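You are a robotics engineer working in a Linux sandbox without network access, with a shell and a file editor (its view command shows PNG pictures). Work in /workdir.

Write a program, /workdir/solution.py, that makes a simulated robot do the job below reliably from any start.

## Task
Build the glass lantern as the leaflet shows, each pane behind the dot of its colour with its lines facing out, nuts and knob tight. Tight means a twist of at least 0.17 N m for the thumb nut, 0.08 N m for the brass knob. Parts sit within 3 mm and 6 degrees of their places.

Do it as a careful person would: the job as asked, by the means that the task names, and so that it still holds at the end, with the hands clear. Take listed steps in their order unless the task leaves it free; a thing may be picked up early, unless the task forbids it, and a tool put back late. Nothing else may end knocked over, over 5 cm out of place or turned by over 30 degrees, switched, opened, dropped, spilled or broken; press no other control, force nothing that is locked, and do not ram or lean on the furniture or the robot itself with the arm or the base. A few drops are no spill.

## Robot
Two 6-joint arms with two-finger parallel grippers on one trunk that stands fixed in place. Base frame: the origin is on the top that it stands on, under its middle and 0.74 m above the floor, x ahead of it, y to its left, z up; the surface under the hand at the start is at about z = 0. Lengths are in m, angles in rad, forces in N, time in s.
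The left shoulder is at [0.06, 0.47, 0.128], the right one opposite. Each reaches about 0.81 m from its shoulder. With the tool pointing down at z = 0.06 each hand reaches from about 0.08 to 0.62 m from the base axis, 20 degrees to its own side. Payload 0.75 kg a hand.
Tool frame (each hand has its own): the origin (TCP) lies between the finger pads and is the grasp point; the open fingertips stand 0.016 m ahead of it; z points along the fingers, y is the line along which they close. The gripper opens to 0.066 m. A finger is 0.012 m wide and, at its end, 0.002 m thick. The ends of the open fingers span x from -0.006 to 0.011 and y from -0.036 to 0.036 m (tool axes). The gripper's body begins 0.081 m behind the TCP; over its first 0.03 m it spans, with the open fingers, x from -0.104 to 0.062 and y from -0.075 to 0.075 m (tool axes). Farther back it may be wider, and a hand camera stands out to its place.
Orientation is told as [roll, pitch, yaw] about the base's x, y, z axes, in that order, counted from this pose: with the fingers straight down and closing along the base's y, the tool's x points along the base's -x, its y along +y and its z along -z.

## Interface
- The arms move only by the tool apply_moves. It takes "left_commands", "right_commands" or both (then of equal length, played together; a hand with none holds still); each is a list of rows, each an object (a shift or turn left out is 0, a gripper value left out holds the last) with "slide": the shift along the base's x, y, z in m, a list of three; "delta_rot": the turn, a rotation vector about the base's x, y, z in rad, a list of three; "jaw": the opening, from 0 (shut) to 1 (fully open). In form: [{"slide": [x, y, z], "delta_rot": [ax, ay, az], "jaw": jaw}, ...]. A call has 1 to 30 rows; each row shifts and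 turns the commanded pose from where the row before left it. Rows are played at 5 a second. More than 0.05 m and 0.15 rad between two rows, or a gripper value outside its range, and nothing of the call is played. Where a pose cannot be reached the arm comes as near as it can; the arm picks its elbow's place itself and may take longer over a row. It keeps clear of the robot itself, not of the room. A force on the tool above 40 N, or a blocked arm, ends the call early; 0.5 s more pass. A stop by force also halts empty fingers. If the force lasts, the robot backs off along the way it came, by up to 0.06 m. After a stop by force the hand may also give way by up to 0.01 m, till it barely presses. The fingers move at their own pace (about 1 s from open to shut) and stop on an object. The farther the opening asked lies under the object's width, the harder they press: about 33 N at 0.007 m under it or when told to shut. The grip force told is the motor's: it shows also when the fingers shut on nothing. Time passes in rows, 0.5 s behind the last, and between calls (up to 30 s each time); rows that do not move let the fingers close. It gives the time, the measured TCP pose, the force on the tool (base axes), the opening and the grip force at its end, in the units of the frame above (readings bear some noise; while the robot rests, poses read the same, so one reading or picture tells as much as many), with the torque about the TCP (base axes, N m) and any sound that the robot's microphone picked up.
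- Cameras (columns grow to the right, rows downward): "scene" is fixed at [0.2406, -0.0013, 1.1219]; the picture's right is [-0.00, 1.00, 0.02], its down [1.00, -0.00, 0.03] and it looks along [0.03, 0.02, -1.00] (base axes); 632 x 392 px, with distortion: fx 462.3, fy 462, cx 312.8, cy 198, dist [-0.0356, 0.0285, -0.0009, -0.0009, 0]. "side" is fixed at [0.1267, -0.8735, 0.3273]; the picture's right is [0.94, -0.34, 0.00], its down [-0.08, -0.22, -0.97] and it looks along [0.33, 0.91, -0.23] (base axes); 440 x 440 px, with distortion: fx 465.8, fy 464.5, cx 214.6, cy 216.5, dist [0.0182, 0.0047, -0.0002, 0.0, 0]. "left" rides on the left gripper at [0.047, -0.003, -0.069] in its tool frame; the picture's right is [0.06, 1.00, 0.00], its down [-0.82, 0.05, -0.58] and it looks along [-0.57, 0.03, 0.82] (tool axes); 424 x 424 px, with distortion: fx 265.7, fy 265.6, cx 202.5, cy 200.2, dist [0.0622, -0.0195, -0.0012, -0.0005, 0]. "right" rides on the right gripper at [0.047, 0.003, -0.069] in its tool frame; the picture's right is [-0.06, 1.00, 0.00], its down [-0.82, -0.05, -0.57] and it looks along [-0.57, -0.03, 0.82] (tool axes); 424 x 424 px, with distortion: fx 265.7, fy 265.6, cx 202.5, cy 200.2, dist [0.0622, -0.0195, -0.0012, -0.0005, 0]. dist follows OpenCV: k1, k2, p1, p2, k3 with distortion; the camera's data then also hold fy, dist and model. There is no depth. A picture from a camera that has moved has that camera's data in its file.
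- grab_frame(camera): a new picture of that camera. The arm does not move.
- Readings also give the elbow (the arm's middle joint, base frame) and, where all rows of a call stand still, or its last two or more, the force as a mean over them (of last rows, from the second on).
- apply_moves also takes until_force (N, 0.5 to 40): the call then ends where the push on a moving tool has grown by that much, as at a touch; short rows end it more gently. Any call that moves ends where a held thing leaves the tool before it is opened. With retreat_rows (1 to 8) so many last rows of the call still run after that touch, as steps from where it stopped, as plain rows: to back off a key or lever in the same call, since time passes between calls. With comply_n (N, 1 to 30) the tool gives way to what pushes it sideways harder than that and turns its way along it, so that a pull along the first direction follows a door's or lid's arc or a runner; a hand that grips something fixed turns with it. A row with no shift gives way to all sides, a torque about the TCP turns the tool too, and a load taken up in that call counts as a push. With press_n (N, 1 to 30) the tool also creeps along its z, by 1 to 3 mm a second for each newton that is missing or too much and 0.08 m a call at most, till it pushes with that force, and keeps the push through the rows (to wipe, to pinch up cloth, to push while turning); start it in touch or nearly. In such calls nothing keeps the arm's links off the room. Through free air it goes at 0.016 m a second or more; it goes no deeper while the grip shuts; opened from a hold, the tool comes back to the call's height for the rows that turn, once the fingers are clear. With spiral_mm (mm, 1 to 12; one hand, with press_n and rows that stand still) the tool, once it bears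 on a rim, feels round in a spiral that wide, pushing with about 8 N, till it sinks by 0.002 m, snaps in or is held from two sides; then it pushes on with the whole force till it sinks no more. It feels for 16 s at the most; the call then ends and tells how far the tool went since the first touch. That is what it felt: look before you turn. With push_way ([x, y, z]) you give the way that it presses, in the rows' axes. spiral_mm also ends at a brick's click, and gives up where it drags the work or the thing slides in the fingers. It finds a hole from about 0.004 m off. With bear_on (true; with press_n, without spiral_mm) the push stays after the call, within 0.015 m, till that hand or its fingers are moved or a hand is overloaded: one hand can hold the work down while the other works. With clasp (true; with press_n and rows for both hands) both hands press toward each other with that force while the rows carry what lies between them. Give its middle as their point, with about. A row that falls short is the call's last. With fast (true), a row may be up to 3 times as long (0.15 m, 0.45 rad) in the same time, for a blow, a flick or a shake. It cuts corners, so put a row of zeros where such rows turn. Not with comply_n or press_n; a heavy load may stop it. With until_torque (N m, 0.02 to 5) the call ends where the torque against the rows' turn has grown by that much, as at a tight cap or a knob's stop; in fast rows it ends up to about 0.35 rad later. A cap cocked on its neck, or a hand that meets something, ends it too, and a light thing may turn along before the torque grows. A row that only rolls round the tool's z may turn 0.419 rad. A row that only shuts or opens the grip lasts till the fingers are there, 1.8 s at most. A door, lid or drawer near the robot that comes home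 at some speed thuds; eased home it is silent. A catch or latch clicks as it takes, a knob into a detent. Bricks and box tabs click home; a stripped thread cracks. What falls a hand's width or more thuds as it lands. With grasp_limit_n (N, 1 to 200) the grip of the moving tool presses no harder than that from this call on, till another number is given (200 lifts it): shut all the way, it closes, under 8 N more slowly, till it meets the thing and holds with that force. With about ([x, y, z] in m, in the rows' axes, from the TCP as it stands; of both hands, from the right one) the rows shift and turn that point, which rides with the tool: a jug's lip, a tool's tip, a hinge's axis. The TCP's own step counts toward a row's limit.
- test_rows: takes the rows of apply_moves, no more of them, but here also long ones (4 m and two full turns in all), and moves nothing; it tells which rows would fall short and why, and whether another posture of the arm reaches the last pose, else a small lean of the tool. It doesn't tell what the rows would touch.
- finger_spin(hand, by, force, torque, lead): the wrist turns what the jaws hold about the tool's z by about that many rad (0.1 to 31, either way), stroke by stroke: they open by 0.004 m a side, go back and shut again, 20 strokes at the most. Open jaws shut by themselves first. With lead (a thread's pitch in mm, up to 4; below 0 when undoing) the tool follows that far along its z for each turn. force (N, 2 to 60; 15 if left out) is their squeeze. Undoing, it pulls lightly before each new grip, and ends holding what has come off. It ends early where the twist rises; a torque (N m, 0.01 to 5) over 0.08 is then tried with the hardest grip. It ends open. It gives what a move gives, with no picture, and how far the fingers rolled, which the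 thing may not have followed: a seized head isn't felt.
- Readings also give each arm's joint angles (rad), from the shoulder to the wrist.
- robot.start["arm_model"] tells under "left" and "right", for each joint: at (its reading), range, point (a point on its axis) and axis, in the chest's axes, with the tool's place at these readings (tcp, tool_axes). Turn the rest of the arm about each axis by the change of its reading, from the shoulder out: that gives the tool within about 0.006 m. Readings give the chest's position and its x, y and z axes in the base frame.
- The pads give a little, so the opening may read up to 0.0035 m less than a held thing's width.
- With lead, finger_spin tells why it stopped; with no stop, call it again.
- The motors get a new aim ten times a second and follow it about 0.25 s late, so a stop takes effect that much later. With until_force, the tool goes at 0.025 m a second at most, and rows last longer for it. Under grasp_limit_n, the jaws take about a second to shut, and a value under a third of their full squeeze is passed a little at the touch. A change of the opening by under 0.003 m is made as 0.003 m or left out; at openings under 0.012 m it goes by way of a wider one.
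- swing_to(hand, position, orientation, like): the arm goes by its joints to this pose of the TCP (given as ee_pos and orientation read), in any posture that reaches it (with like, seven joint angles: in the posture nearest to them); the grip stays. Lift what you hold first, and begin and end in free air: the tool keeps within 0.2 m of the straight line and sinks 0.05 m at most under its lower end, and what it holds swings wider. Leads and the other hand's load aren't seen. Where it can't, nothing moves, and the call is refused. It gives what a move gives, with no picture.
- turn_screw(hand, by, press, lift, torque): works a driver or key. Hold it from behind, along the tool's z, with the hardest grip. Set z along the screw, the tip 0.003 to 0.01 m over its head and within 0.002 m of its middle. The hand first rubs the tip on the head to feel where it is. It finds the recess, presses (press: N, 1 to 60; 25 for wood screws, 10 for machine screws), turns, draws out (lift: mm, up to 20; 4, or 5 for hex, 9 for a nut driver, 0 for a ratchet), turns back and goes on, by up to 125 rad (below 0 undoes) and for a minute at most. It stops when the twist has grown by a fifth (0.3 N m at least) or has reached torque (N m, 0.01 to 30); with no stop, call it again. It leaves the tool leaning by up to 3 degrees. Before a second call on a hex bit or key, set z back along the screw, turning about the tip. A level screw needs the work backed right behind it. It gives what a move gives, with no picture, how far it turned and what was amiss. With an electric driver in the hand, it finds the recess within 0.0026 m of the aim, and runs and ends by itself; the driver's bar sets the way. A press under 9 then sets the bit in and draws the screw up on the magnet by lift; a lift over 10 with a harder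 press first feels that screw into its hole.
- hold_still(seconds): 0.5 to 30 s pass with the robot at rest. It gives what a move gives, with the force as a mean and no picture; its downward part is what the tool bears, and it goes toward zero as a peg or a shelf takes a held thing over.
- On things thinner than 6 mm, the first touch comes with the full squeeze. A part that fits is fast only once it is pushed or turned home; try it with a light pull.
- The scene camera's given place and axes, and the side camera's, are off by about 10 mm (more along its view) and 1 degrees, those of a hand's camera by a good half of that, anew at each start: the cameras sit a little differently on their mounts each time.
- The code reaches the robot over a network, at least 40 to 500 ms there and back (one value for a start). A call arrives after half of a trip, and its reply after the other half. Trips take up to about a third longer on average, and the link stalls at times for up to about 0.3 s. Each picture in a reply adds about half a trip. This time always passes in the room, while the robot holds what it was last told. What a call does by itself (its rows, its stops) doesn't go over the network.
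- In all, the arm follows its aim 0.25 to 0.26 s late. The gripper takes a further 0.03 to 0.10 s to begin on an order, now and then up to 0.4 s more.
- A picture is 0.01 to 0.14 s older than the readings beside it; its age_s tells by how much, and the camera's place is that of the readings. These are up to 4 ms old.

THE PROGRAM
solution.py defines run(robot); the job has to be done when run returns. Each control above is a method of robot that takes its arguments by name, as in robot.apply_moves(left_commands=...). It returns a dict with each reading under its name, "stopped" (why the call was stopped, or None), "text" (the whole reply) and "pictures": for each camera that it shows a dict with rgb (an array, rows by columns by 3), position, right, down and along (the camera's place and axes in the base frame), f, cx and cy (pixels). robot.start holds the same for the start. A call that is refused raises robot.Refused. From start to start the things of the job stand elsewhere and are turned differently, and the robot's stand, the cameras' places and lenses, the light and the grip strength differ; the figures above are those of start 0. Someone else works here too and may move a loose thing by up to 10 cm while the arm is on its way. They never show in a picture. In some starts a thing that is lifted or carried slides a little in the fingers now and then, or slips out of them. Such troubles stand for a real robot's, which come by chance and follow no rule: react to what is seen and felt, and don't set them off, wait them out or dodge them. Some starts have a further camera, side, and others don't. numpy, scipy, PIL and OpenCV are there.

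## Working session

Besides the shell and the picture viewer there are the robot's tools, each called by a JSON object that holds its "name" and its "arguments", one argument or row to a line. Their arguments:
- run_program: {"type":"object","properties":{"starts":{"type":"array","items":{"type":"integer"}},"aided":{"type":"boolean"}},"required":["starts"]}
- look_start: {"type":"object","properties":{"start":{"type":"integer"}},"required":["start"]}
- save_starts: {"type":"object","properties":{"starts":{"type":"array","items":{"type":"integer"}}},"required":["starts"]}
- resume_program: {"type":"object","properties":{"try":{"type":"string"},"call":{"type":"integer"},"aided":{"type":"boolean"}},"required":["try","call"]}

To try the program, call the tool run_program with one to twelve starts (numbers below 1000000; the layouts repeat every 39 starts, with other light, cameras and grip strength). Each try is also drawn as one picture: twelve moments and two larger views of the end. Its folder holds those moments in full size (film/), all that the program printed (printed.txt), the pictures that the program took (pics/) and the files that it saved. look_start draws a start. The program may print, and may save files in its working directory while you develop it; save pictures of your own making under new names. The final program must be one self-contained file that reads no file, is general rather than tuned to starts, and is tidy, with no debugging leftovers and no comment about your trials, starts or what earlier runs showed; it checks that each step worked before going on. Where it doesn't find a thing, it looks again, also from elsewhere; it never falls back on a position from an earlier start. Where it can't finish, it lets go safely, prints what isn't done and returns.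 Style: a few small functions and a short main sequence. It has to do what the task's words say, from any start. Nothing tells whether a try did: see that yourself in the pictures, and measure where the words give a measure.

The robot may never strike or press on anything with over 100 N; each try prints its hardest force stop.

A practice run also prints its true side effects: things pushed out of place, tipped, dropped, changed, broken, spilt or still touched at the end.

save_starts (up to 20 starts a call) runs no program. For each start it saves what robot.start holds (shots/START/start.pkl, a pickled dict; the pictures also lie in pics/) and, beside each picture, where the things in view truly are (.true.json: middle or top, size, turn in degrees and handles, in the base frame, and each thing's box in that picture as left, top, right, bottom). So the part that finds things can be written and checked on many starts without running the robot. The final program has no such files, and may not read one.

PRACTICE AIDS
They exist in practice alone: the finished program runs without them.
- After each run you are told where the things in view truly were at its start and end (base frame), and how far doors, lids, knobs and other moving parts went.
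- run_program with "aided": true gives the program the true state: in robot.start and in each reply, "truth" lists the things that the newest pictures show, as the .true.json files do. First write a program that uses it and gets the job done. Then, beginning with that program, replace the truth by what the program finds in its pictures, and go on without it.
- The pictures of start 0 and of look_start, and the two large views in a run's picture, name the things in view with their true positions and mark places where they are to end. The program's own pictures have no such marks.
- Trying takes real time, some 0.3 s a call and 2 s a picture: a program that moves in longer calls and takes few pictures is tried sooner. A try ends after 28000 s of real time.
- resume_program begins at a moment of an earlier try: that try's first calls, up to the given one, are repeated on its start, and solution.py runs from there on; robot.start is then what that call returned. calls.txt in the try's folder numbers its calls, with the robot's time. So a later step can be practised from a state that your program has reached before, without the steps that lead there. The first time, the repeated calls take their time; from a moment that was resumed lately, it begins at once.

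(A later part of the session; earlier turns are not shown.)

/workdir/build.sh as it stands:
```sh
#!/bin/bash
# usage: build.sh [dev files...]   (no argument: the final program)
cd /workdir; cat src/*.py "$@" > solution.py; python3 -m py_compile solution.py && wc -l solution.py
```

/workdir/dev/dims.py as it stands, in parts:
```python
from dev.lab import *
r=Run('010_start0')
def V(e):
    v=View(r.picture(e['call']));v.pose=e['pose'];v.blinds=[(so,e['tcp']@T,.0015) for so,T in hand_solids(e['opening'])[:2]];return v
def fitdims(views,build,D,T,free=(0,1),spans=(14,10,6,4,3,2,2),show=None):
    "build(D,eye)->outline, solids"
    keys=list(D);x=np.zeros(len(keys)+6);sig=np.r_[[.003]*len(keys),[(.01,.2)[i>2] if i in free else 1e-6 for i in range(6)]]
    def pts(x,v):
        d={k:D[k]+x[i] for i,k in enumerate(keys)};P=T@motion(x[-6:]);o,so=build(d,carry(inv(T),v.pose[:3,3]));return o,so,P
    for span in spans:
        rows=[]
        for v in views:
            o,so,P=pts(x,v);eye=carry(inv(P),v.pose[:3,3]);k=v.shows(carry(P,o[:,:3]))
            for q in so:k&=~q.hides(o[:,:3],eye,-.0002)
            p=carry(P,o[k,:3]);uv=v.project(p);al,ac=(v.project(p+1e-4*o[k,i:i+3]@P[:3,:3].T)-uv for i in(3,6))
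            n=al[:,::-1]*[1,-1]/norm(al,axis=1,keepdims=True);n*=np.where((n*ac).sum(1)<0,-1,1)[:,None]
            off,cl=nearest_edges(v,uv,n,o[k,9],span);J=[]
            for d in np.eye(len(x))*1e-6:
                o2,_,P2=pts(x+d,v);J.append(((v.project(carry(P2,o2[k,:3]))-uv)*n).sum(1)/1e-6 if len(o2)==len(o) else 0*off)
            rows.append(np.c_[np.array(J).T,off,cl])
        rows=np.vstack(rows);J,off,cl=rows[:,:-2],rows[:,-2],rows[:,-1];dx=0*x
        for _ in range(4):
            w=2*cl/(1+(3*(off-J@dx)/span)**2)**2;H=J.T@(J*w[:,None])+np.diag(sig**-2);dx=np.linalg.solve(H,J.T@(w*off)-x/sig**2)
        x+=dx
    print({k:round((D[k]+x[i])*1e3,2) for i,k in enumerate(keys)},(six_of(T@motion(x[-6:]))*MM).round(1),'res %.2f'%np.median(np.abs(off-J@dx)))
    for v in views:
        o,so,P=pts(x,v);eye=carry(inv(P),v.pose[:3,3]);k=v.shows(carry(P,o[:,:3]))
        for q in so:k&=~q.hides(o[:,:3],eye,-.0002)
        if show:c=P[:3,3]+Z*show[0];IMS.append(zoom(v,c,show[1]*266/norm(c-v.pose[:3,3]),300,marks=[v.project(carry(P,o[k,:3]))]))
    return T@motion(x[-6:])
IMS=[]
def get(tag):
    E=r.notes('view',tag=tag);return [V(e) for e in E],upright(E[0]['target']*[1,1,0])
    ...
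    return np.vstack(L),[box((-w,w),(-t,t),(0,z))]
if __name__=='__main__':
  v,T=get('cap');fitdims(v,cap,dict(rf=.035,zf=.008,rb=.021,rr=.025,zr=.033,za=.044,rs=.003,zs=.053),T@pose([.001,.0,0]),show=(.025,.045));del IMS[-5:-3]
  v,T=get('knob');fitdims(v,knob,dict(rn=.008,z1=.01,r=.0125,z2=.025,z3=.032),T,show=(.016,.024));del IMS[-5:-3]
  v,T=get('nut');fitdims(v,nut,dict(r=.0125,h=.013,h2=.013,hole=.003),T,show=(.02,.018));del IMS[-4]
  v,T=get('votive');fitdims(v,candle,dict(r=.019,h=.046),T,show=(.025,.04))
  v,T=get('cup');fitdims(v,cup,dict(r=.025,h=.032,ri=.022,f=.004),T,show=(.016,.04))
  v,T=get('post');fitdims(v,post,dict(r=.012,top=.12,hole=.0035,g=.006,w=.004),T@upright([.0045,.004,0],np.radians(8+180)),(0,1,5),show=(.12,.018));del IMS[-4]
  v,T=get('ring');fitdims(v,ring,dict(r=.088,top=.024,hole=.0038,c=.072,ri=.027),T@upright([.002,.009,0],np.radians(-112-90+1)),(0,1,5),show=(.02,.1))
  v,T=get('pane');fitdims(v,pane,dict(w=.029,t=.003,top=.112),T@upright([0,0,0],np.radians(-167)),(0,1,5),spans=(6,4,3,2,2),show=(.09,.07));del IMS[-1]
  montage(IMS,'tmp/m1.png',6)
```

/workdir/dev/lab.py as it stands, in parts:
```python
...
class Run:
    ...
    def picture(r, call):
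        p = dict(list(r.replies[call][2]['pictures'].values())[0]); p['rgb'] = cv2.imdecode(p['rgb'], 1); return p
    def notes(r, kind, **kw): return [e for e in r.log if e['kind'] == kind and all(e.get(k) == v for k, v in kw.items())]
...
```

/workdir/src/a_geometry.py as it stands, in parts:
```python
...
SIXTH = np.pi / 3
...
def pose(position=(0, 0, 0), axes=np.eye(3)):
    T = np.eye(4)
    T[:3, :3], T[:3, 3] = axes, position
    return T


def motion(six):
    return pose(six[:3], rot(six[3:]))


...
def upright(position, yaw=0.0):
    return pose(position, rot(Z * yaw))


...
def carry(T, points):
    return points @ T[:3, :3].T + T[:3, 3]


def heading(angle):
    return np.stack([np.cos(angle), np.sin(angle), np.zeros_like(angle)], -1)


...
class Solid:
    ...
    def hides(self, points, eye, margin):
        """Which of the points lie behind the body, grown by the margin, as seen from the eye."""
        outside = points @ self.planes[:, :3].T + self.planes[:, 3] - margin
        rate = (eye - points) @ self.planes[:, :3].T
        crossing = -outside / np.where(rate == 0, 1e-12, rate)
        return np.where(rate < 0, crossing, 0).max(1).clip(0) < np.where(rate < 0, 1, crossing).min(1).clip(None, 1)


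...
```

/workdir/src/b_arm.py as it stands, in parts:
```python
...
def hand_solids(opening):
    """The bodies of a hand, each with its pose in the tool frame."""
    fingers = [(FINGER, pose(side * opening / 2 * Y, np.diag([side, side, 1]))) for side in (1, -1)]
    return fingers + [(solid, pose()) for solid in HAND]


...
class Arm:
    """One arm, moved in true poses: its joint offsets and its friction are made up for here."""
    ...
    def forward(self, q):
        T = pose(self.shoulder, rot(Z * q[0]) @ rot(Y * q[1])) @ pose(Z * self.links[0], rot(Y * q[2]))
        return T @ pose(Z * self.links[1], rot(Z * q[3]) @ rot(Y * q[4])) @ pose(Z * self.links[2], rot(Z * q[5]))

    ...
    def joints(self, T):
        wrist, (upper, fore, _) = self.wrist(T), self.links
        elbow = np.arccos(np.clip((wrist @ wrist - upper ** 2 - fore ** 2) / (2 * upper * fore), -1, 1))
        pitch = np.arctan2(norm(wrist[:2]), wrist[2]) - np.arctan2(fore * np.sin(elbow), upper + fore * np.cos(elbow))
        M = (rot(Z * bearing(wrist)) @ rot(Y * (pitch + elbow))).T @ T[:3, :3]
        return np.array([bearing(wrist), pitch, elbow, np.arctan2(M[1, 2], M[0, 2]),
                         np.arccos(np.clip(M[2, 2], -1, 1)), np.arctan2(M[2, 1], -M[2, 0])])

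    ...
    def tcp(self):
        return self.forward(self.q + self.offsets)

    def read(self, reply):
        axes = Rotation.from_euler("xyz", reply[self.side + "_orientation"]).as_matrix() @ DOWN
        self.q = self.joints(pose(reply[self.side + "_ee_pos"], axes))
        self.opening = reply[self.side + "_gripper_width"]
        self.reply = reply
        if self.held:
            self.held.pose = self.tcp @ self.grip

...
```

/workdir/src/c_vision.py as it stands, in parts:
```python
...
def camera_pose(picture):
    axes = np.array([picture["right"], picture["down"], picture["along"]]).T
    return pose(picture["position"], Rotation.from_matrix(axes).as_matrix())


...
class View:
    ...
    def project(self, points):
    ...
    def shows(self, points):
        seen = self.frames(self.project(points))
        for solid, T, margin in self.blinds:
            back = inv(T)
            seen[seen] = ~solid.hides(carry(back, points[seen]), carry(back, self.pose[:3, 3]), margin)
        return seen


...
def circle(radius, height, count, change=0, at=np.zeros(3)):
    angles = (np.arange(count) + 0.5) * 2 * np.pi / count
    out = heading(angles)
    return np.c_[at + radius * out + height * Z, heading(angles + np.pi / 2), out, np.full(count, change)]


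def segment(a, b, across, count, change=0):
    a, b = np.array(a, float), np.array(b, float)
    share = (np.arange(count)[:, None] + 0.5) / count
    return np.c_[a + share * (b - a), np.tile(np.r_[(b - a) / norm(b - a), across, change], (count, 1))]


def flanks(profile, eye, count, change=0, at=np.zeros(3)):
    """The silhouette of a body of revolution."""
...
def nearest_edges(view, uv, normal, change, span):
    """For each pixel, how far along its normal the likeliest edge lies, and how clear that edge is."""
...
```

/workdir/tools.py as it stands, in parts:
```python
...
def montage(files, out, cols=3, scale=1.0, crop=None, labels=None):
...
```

View /workdir/tmp/m1.png

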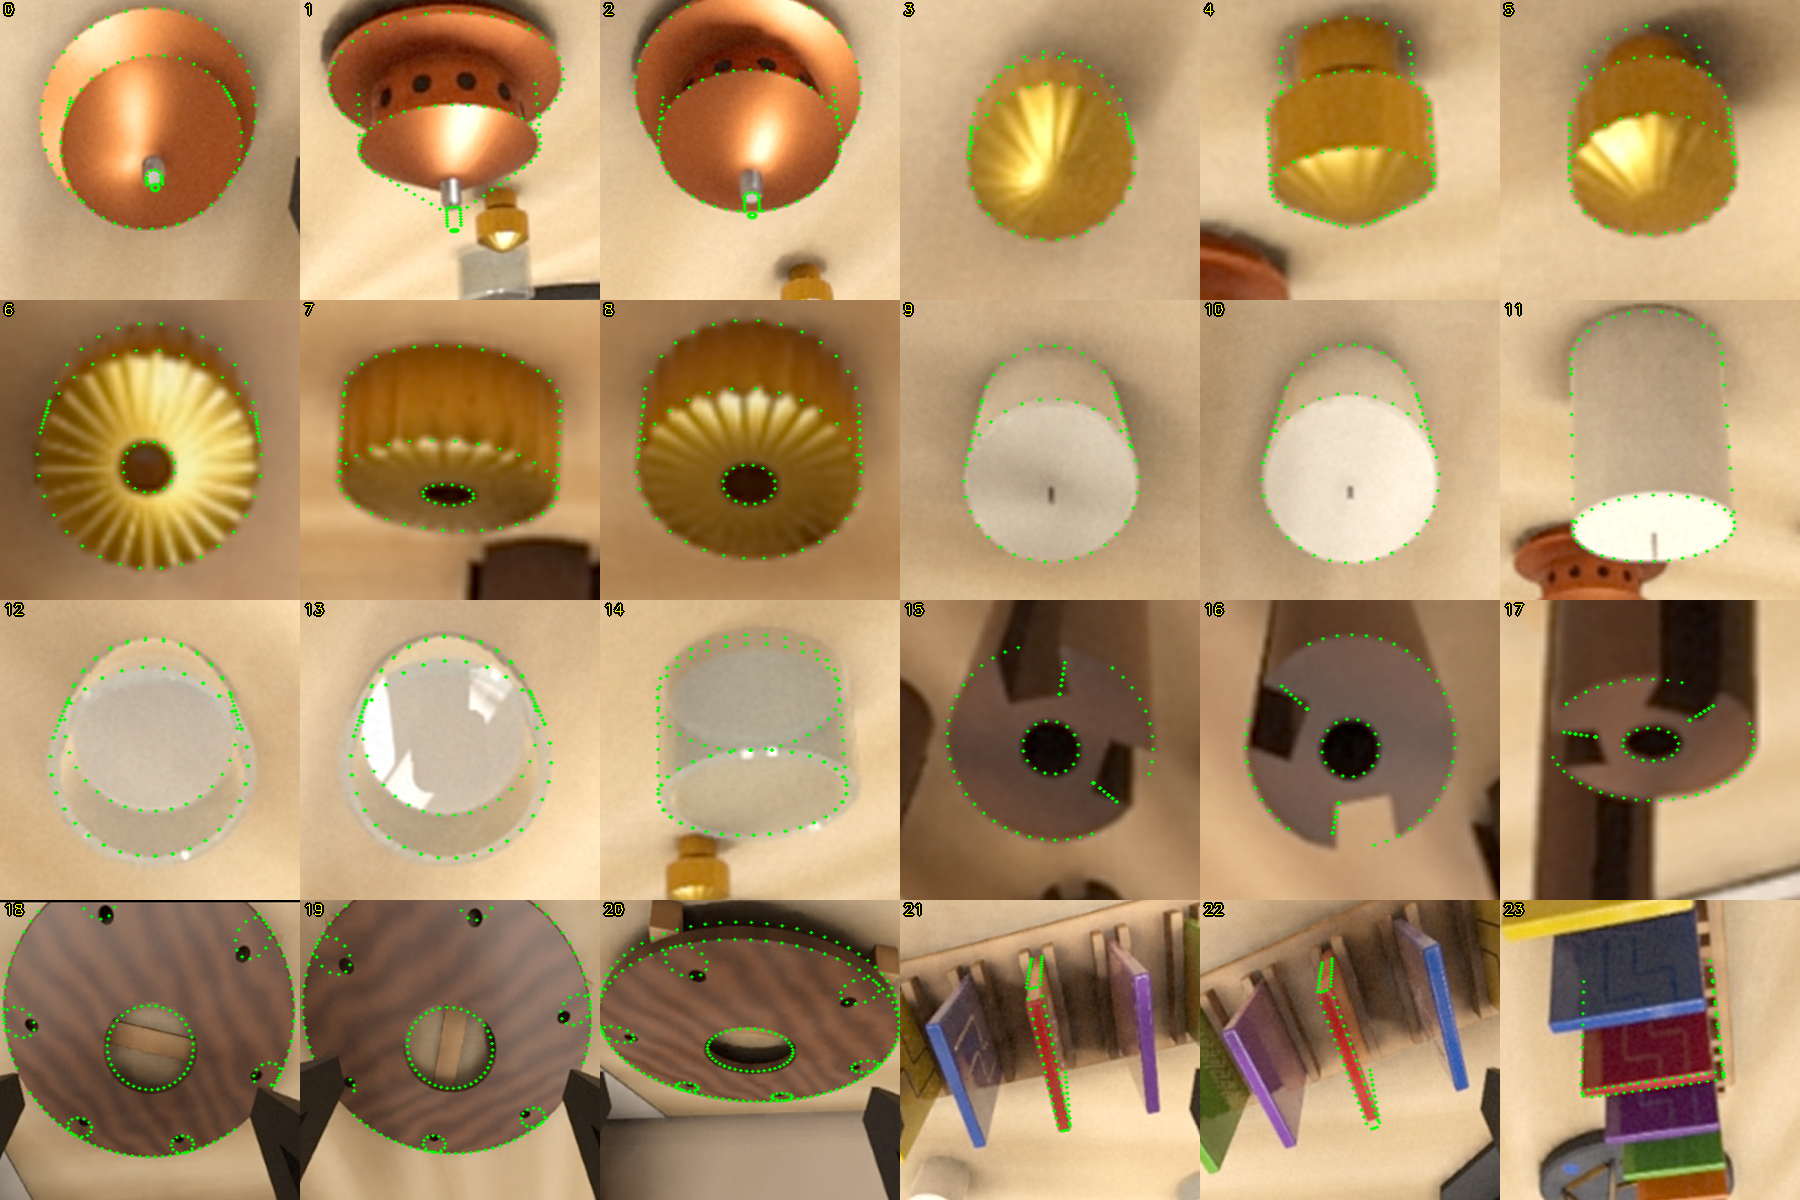

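```bash
cd /workdir && python3 - <<'E'
s=open('dev/dims.py').read()
s=s.replace("spans=(14,10,6,4,3,2,2),show=None):","spans=(14,10,6,4,3,-3,-2,-2,-2),show=None):")
s=s.replace("        rows=[]\n","        rows=[];sig[:len(keys)]=.003 if span<0 else 1e-5;span=abs(span)\n")
s=s.replace("round((D[k]+x[i])*1e3,2)","float(round((D[k]+x[i])*1e3,2))")
s=s[:s.index("if __name__")]+'''if __name__=='__main__':
  v,T=get('cap');fitdims(v,cap,dict(rf=.034,zf=.0066,rb=.021,rr=.026,zr=.026,za=.036,rs=.003,zs=.043),upright([.5302,-.3575,0]),show=(.025,.045));del IMS[-5:-2]
  v,T=get('knob');fitdims(v,knob,dict(rn=.008,z1=.01,r=.0125,z2=.022,z3=.028),upright([.4652,-.272,0]),spans=(3,-2,-2,-2),show=(.016,.024));del IMS[-5:-2]
  v,T=get('cup');fitdims(v,cup,dict(r=.025,h=.032,ri=.0225,f=.003),upright([.4195,-.1805,0]),spans=(3,2,2,-2,-2),show=(.016,.04));del IMS[-3]
  v,T=get('post');fitdims(v,post,dict(r=.012,top=.12,hole=.0033,g=.006,w=.004),upright([.328,.2899,0],np.radians(188)),(0,1,5),spans=(5,4,3,-3,-2,-2),show=(.12,.018));del IMS[-4]
  v,T=get('ring');fitdims(v,ring,dict(r=.088,top=.024,hole=.0038,c=.072,ri=.027),upright([.5663,.3701,0],np.radians(-112-90+1)),(0,1,5),show=(.02,.1));del IMS[-3]
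  v,T=get('pane');fitdims(v,pane,dict(w=.029,t=.003,top=.112),upright([.2644,-.3101,0],np.radians(-167.5)),(0,1,3,5),spans=(3,2,2,-2,-2),show=(.09,.07));del IMS[-4]
  montage(IMS,'tmp/m1.png',5)
'''
open('dev/dims.py','w').write(s)
E
python3 -m dev.dims
```

```text
{'rf': 34.09, 'zf': 6.61, 'rb': 21.27, 'rr': 26.03, 'zr': 25.65, 'za': 36.64, 'rs': 3.07, 'zs': 42.4} [ 530.2 -357.5   -0.    -0.     0.     0. ] res 0.19
{'rn': 8.46, 'z1': 9.95, 'r': 12.56, 'z2': 21.91, 'z3': 28.44} [ 465.2 -272.    -0.     0.    -0.    -0. ] res 0.33
{'r': 24.6, 'h': 30.53, 'ri': 22.62, 'f': 3.15} [ 420.2 -179.9   -0.     0.    -0.    -0. ] res 0.49
{'r': 11.92, 'top': 119.34, 'hole': 3.26, 'g': 6.1, 'w': 3.45} [ 328.   289.9   -0.    -0.     0.  -171.7] res 0.21
{'r': 87.59, 'top': 22.51, 'hole': 3.47, 'c': 72.1, 'ri': 26.49} [566.3 370.1  -0.    0.    0.  158.7] res 0.35
{'w': 29.01, 't': 2.74, 'top': 110.75} [ 266.1 -309.9   -0.    -0.     0.2 -166.2] res 0.33
```

View /workdir/tmp/m1.png

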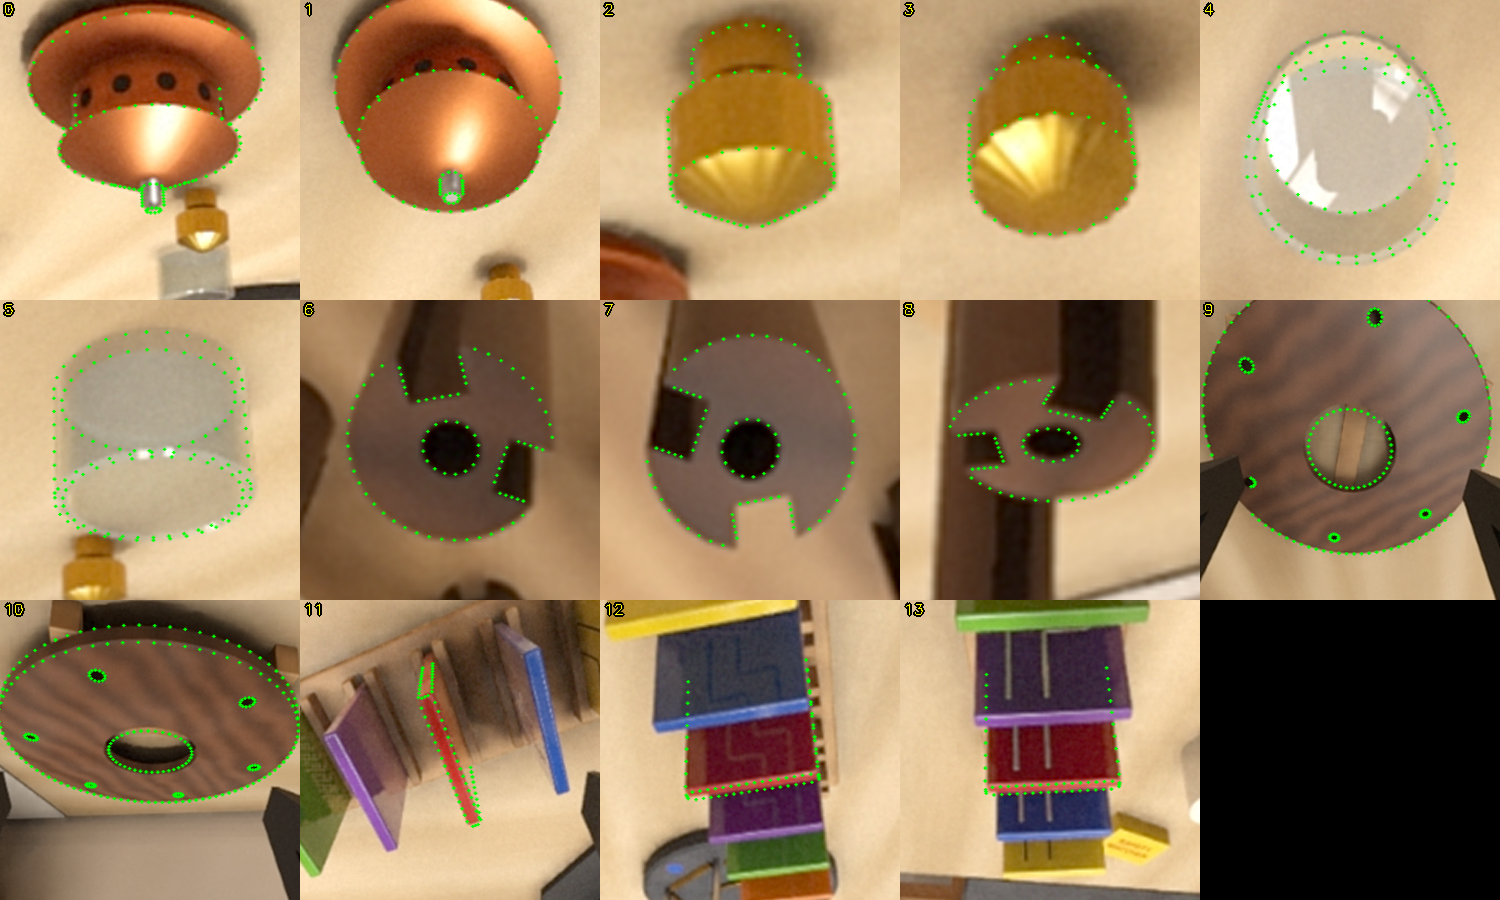

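```bash
cd /workdir
cat > dev/bundle.py <<'E'
from dev.lab import *
import dev.dims as dm
r=Run('010_start0');cal=r.notes('cal')[0]
class R: start=r.start
arms={h:Arm(R,h) for h in('left','right')}
for a,c in zip(arms.values(),cal['cal']):a.offsets,a.mount,a.bracket=c
def base(d,eye):
    h=d['h'];rim=circle(d['R'],d['zr'],90,1);near=(rim[:,6:9]*np.array([*eye[:2],0])).sum(1)>.096;low=circle(d['R0'],0,90,1);L=[rim[~near],low[near]]
    for k in range(6):
        o,t=heading(k*SIXTH),heading(k*SIXTH+np.pi/2);L.append(circle(d['dr'],h,14,-1,d['dc']*o))
        for q in(1,-1):
            facing=q*(eye@o-.062)>0
            m=(d['rail']+q*d['rw'])*o+d['rz']*Z;L.append(segment(m-.026*t,m+.026*t,q*o,8,-1))
    return np.vstack(L),[]
def rods(d,eye):
    L=[]
    for k in range(6):
        at=d['rod']*heading((k+.5)*SIXTH);top=d['zl'] if k%2 else d['zs']
        L+=[flanks([(d['rr'],.09),(d['rr'],top-.002)],eye,10,0,at),circle(d['rr']-.001,top,10,0,at)]
    return np.vstack(L),[]
D=dict(h=.0185,zr=.015,R=.096,R0=.096,dr=.0095,dc=.08,rail=.0624,rw=.0018,rz=.0228,rod=.072,rr=.003,zl=.1415,zs=.131)
OBJ=dict(post=(dm.post,dict(r=.012,top=.12,hole=.0033,g=.006,w=.0035),upright([.328,.2899,0],np.radians(-171.7)),[.319,.288]),
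 ring=(dm.ring,dict(r=.088,top=.024,hole=.0035,c=.072,ri=.0267),upright([.5663,.3701,0],np.radians(158.7)),[.558,.368]),
 votive=(dm.candle,dict(r=.02,h=.048),upright([.4027,-.3951,0]),[.399,-.393]),
 pane=(dm.pane,dict(w=.029,t=.0029,top=.112),upright([.2661,-.3099,0],np.radians(-166.2)),[.263,-.309]),
 base=(base,D,cal['base'],[.256,-.02]))
names=list(OBJ);keys=list(D)
x=np.zeros(24+3*5+len(keys));sig=np.r_[np.tile([.03]*6+[.005]*3+[.01]*3,2),[.02,.02,.05]*5,[.002]*len(keys)]
E=[e for e in r.notes('view') if e['tag'] in OBJ or e['tag'].startswith('rod')]
VS=[dm.V(e) for e in E]
for e,v in zip(E,VS):a=arms[e['side']];e['q']=a.joints(camera_pose(r.picture(e['call']))@inv(a.bracket))
def objpose(x,n):
    i=24+3*names.index(n);return pose([x[i],x[i+1],0])@OBJ[n][2]@upright([0,0,0],x[i+2])
def model(x,e,v,eye=None):
    a=arms[e['side']];y=x[:12] if e['side']=='left' else x[12:24];v.pose=a.forward(e['q']+a.offsets+y[:6])@a.mount@motion(y[6:])
    n=e['tag'] if e['tag'] in OBJ else 'base';P=objpose(x,n);eye=carry(inv(P),v.pose[:3,3]) if eye is None else eye
    if n=='base':
        d={k:D[k]+x[39+i] for i,k in enumerate(keys)};o,so=base(d,eye)
        if e['tag']!='base':o=np.vstack([o,rods(d,eye)[0]])
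    else:o,so=OBJ[n][0](OBJ[n][1],eye)
    return o,so,P,eye
for span in (4,3,2,2,2):
    rows=[]
    for e,v in zip(E,VS):
        o,so,P,eye=model(x,e,v);tcp=v.pose@inv(arms[e['side']].mount);v.blinds=[(q,tcp@T,.002) for q,T in hand_solids(.066)[:2]];k=v.shows(carry(P,o[:,:3]))
        for q in so:k&=~q.hides(o[:,:3],eye,-.0002)
        p=carry(P,o[k,:3]);uv=v.project(p);al,ac=(v.project(p+1e-4*o[k,i:i+3]@P[:3,:3].T)-uv for i in(3,6))
        n=al[:,::-1]*[1,-1]/norm(al,axis=1,keepdims=True);n*=np.where((n*ac).sum(1)<0,-1,1)[:,None]
        off,cl=nearest_edges(v,uv,n,o[k,9],span);J=[]
        for d in np.eye(len(x))*1e-6:
            o2,_,P2,_=model(x+d,e,v,eye);J.append(((v.project(carry(P2,o2[k,:3]))-uv)*n).sum(1)/1e-6)
        rows.append(np.c_[np.array(J).T,off,cl])
    rows=np.vstack(rows);J,off,cl=rows[:,:-2],rows[:,-2],rows[:,-1];dx=0*x
    Hp=np.diag(sig**-2);gp=-x/sig**2
    for n in names:
        i=24+3*names.index(n)
        for j in(0,1):w=1/.0002**2;Hp[i+j,i+j]+=w;gp[i+j]+=w*(OBJ[n][3][j]+(.0007 if n=='post' and j==0 else 0)-objpose(x,n)[j,3])
    for _ in range(4):
        w=.5*cl/(1+(3*(off-J@dx)/span)**2)**2;H=J.T@(J*w[:,None])+Hp;dx=np.linalg.solve(H,J.T@(w*off)+gp)
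    x+=dx;sd=np.sqrt(np.diag(inv(H)))
    print('res %.3f'%np.median(np.abs(off-J@dx)),{k:float(round((D[k]+x[39+i])*1e3,2)) for i,k in enumerate(keys)})
print((sd[39:]*1e3).round(2));print((x[:24]*1e3).round(1));print([(objpose(x,n)[:2,3]*1e3).round(1) for n in names])
E
time python3 -m dev.bundle
```

```text
res 0.345 {'h': 17.65, 'zr': 14.49, 'R': 95.1, 'R0': 95.19, 'dr': 9.65, 'dc': 79.6, 'rail': 62.02, 'rw': 2.12, 'rz': 22.27, 'rod': 71.85, 'rr': 2.84, 'zl': 139.12, 'zs': 129.27}
res 0.305 {'h': 18.08, 'zr': 14.9, 'R': 95.12, 'R0': 95.13, 'dr': 9.67, 'dc': 79.6, 'rail': 62.03, 'rw': 2.11, 'rz': 22.69, 'rod': 71.81, 'rr': 2.82, 'zl': 139.67, 'zs': 129.88}
res 0.261 {'h': 18.37, 'zr': 15.09, 'R': 95.03, 'R0': 94.98, 'dr': 9.67, 'dc': 79.49, 'rail': 61.95, 'rw': 2.11, 'rz': 22.95, 'rod': 71.72, 'rr': 2.81, 'zl': 139.93, 'zs': 130.15}
res 0.245 {'h': 18.36, 'zr': 15.04, 'R': 95.01, 'R0': 94.96, 'dr': 9.67, 'dc': 79.46, 'rail': 61.92, 'rw': 2.11, 'rz': 22.94, 'rod': 71.7, 'rr': 2.82, 'zl': 139.93, 'zs': 130.14}
res 0.238 {'h': 18.35, 'zr': 15.01, 'R': 95.0, 'R0': 94.95, 'dr': 9.67, 'dc': 79.45, 'rail': 61.91, 'rw': 2.11, 'rz': 22.92, 'rod': 71.69, 'rr': 2.82, 'zl': 139.91, 'zs': 130.13}
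[0.23 0.28 0.09 0.11 0.04 0.07 0.05 0.04 0.22 0.07 0.04 0.27 0.23]
[-9.3  1.2 -2.1  1.   7.   0.9  1.  -2.5  1.  -8.1 -2.9 -2.2  9.6  1.1 -0.4  0.3  3.1 15.2  0.1 -0.9  1.2 -2.2  1.5  3. ]
[array([319.8, 288.1]), array([558., 368.]), array([ 399. , -392.9]), array([ 263.1, -308.9]), array([256.4, -20.6])]
real	0m24.994s
user	0m25.320s
sys	0m0.167s
```

```bash
cd /workdir; ls; wc -l src/*.py dev/*.py; cat build.sh
```

```text
__pycache__
build.sh
dev
pics
runs
shots
solution.py
src
start0
tmp
tools.py
  122 src/a_geometry.py
  146 src/b_arm.py
  131 src/c_vision.py
   47 src/d_shapes.py
   53 src/e_calibrate.py
   62 dev/bundle.py
   37 dev/cal1.py
   34 dev/cal2.py
   38 dev/cal3.py
   30 dev/cal4.py
   70 dev/dims.py
   11 dev/e1.py
   12 dev/e2.py
   13 dev/e3.py
   28 dev/e4.py
   29 dev/e5.py
   36 dev/hooks.py
   29 dev/lab.py
   26 dev/lag.py
   76 dev/lib0.py
   12 dev/q1.py
   15 dev/q2.py
   14 dev/q3.py
   34 dev/q4.py
   13 dev/q5.py
   12 dev/top.py
   88 dev/vis0.py
   70 dev/x1.py
  108 dev/x2.py
 1396 total
#!/bin/bash
# usage: build.sh [dev files...]   (no argument: the final program)
cd /workdir; cat src/*.py "$@" > solution.py; python3 -m py_compile solution.py && wc -l solution.py
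```

```bash
cd /workdir; cat src/a_geometry.py src/b_arm.py
```

```text
"""Builds the glass lantern with two arms, guided by 3-D outline models fitted to the pictures.

Poses are 4 x 4 matrices in the base frame. A part's own origin is the middle of its underside.
"""
import itertools

import cv2
import numpy as np
from numpy.linalg import inv, norm
from scipy.optimize import least_squares
from scipy.spatial import ConvexHull
from scipy.spatial.transform import Rotation

X, Y, Z = np.eye(3)
DOWN = np.diag([-1.0, 1.0, -1.0])
SIXTH = np.pi / 3


class Trouble(Exception):
    """A step did not work out."""


# ---------------------------------------------------------------- geometry

def rot(vector):
    return cv2.Rodrigues(np.array(vector, float))[0]


def pose(position=(0, 0, 0), axes=np.eye(3)):
    T = np.eye(4)
    T[:3, :3], T[:3, 3] = axes, position
    return T


def motion(six):
    return pose(six[:3], rot(six[3:]))


def six_of(T):
    return np.r_[T[:3, 3], Rotation.from_matrix(T[:3, :3]).as_rotvec()]


def upright(position, yaw=0.0):
    return pose(position, rot(Z * yaw))


def lifted(T, height):
    return pose(Z * height) @ T


def turned_about(T, pivot, vector):
    return pose(pivot, rot(vector)) @ pose(-pivot) @ T


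def carry(T, points):
    return points @ T[:3, :3].T + T[:3, 3]


def heading(angle):
    return np.stack([np.cos(angle), np.sin(angle), np.zeros_like(angle)], -1)


def bearing(vector):
    return np.arctan2(vector[1], vector[0])


def wrap(angle, period=2 * np.pi):
    return (angle + period / 2) % period - period / 2


def apart(A, B):
    """Level distance between the origins of two poses."""
    return norm(A[:2, 3] - B[:2, 3])


def tool_axes(azimuth, lean=np.zeros(3)):
    """Fingers down and the camera facing the azimuth, then tipped by the level rotation vector lean."""
    return rot(lean) @ rot(Z * azimuth) @ DOWN


def tipping(towards, angle):
    """The lean that points the fingers by an angle towards an azimuth."""
    return angle * heading(towards - np.pi / 2)


def lean_of(T):
    axis = np.cross(-Z, T[:3, 2])
    return axis * np.arctan2(norm(axis), -T[2, 2]) / max(norm(axis), 1e-12)


class Solid:
    """A convex body, kept as its bounding planes and as points along its edges."""

    def __init__(self, corners):
        corners = np.array(corners, float)
        hull = ConvexHull(corners)
        self.planes = hull.equations[np.unique(hull.equations.round(6), axis=0, return_index=True)[1]]
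        touches = np.abs(corners @ self.planes[:, :3].T + self.planes[:, 3]) < 1e-6
        points = np.vstack([np.linspace(corners[i], corners[j], 2 + int(norm(corners[i] - corners[j]) / 0.01))
                            for i, j in itertools.combinations(hull.vertices, 2)
                            if (touches[i] & touches[j]).sum() > 1])
        self.points = points[np.unique((points / 0.006).round(), axis=0, return_index=True)[1]]

    def distance(self, points):
        return (points @ self.planes[:, :3].T + self.planes[:, 3]).max(-1)

    def hides(self, points, eye, margin):
        """Which of the points lie behind the body, grown by the margin, as seen from the eye."""
        outside = points @ self.planes[:, :3].T + self.planes[:, 3] - margin
        rate = (eye - points) @ self.planes[:, :3].T
        crossing = -outside / np.where(rate == 0, 1e-12, rate)
        return np.where(rate < 0, crossing, 0).max(1).clip(0) < np.where(rate < 0, 1, crossing).min(1).clip(None, 1)


def box(xs, ys, zs):
    return Solid(list(itertools.product(xs, ys, zs)))


def lathe(profile, at=np.zeros(3), sides=12):
    """A convex body of revolution from (radius, height) pairs."""
    around = heading(np.arange(sides) * 2 * np.pi / sides)
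    return Solid(np.vstack([at + r * around + z * Z for r, z in profile]))


# ---------------------------------------------------------------- the arms

JOINT_LOW = np.array([-3.0, -1.5, 0.2, -2.8, 0.3, -2.95])
JOINT_HIGH = np.array([3.0, 1.36, 2.8, 2.8, 2.12, 2.95])
WRIST_REACH = 0.595
OPEN = 0.066
FINGER = Solid([(x * half, y, z) for half, ys, z in [(0.0065, (0, 0.002), 0.016), (0.03, (0.002, 0.025), -0.048),
                                                     (0.022, (0.002, 0.028), -0.081)] for x in (-1, 1) for y in ys])
HAND = [box((-0.033, 0.033), (-0.078, 0.078), (-0.112, -0.081)),
        box((-0.045, 0.045), (-0.05, 0.05), (-0.24, -0.112)),
        box((0.03, 0.063), (-0.013, 0.013), (-0.11, -0.066)),
        box((-0.105, -0.03), (-0.025, 0.025), (-0.15, -0.09))]


def hand_solids(opening):
    """The bodies of a hand, each with its pose in the tool frame."""
    fingers = [(FINGER, pose(side * opening / 2 * Y, np.diag([side, side, 1]))) for side in (1, -1)]
    return fingers + [(solid, pose()) for solid in HAND]


def friction_band(q):
    """How far each joint's command has to lead it, going back and going on."""
    load = 4.2 * (np.sin(q[1]) + np.sin(q[1] + q[2]))
    return (np.array([-4, -8 - 5 * load, -18, -4, -4, -4]) / 1000,
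            np.array([4, 8 - 1.2 * load, 0, 4, 4, 4]) / 1000)


def rows_between(A, B):
    slide, turn = B[:3, 3] - A[:3, 3], six_of(B @ inv(A))[3:]
    count = 1 + int(max(norm(slide) / 0.048, norm(turn) / 0.145))
    return [{"slide": list(slide / count), "delta_rot": list(turn / count)} for _ in range(count)]


class Arm:
    """One arm, moved in true poses: its joint offsets and its friction are made up for here."""

    def __init__(self, robot, side):
        self.robot, self.side = robot, side
        model = robot.start["arm_model"][side]
        chain = np.vstack([np.array(model["point"])[[1, 3, 5]], model["tcp"]])
        self.shoulder = chain[0] + robot.start["chest position"]
        self.links = norm(np.diff(chain, axis=0), axis=1)
        self.offsets = np.zeros(6)
        self.sightings = []
        self.held = None
        self.grip = None
        self.read(robot.start)
        self.bracket = inv(self.tcp) @ camera_pose(robot.start["pictures"][side])
        self.mount = self.bracket
        self.slack = friction_band(self.q)[0] / 2
        self.aim = self.q + self.slack

    def forward(self, q):
        T = pose(self.shoulder, rot(Z * q[0]) @ rot(Y * q[1])) @ pose(Z * self.links[0], rot(Y * q[2]))
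        return T @ pose(Z * self.links[1], rot(Z * q[3]) @ rot(Y * q[4])) @ pose(Z * self.links[2], rot(Z * q[5]))

    def wrist(self, T):
        return T[:3, 3] - self.links[2] * T[:3, 2] - self.shoulder

    def joints(self, T):
        wrist, (upper, fore, _) = self.wrist(T), self.links
        elbow = np.arccos(np.clip((wrist @ wrist - upper ** 2 - fore ** 2) / (2 * upper * fore), -1, 1))
        pitch = np.arctan2(norm(wrist[:2]), wrist[2]) - np.arctan2(fore * np.sin(elbow), upper + fore * np.cos(elbow))
        M = (rot(Z * bearing(wrist)) @ rot(Y * (pitch + elbow))).T @ T[:3, :3]
        return np.array([bearing(wrist), pitch, elbow, np.arctan2(M[1, 2], M[0, 2]),
                         np.arccos(np.clip(M[2, 2], -1, 1)), np.arctan2(M[2, 1], -M[2, 0])])

    def reaches(self, T):
        q = self.joints(T) - self.offsets
        return norm(self.wrist(T)) < WRIST_REACH + 0.001 and (JOINT_LOW < q).all() and (q < JOINT_HIGH).all()

    def within_reach(self, T, pivot=None):
        """The pose, tipped about the pivot just as far as the arm needs to get there."""
        pivot = T[:3, 3] if pivot is None else pivot
        for _ in range(40):
            wrist = self.wrist(T)
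            excess = norm(wrist) - WRIST_REACH
            if excess < 1e-4:
                break
            gain = np.cross(wrist / norm(wrist), wrist + self.shoulder - pivot) * [1, 1, 0]
            T = turned_about(T, pivot, gain / norm(gain) * min(0.05, excess / norm(gain)))
        return T

    def radial(self, position):
        return bearing(position - self.shoulder)

    @property
    def tcp(self):
        return self.forward(self.q + self.offsets)

    def read(self, reply):
        axes = Rotation.from_euler("xyz", reply[self.side + "_orientation"]).as_matrix() @ DOWN
        self.q = self.joints(pose(reply[self.side + "_ee_pos"], axes))
        self.opening = reply[self.side + "_gripper_width"]
        self.reply = reply
        if self.held:
            self.held.pose = self.tcp @ self.grip

    def attitude(self, T):
        """A pose as position, lean and an azimuth that counts whole turns the way the wrist joint does."""
        lean, q = lean_of(T), self.joints(T)
        azimuth = bearing((rot(-lean) @ T[:3, :3] @ DOWN)[:, 0])
        return np.r_[T[:3, 3], lean, q[0] - q[5] + wrap(azimuth - q[0] + q[5])]

    def line(self, A, B, stride=0.035):
        """Evenly spaced poses from A (left out) to B."""
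        a, b = self.attitude(A), self.attitude(B)
        count = 1 + int(max(norm((b - a)[:3]) / stride, norm((b - a)[3:]) / 0.12))
        return [self.within_reach(pose(s[:3], tool_axes(s[6], s[3:6]))) for s in np.linspace(a, b, count + 1)[1:]]

    def follow(self, path, opening=None, pressing=False, **options):
        """Plays the poses. While pressing, the arm is expected to stay behind its command."""
        rows, q = [], self.q
        for T in path:
            goal = self.joints(T) - self.offsets
            self.slack = np.clip(self.slack + 20 * (goal - q), *friction_band(goal))
            rows += rows_between(self.forward(self.aim), self.forward(goal + self.slack))
            q, self.aim = (q + goal) / 2, goal + self.slack
        rows += rows_between(pose(), pose())
        if opening is not None:
            rows[0]["jaw"] = float(np.clip(opening / OPEN, 0, 1))
        for first in range(0, len(rows), 30):
            self.read(self.robot.apply_moves(**{self.side + "_commands": rows[first:first + 30]}, **options))
            if self.reply["stopped"]:
                self.forget_aim()
                return False
        if not pressing:
            self.aim = self.q + self.slack
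        return True

    def forget_aim(self):
        self.slack = np.mean(friction_band(self.q), 0)
        self.aim = self.q + self.slack

    def go(self, *goals, stride=0.035, **options):
        """Moves in straight lines through the goals, easing into the last."""
        path = [self.tcp]
        for goal in goals:
            path += self.line(path[-1], goal, stride)
        a, b = self.attitude(path[-2]), self.attitude(path[-1])
        if norm(a - b) > 0.008:
            path[-1:-1] = [pose(s[:3], tool_axes(s[6], s[3:6])) for s in (b + 0.4 * (a - b), b + 0.1 * (a - b))]
        if not self.follow(path[1:], **options):
            raise Trouble(self.reply["stopped"])
```

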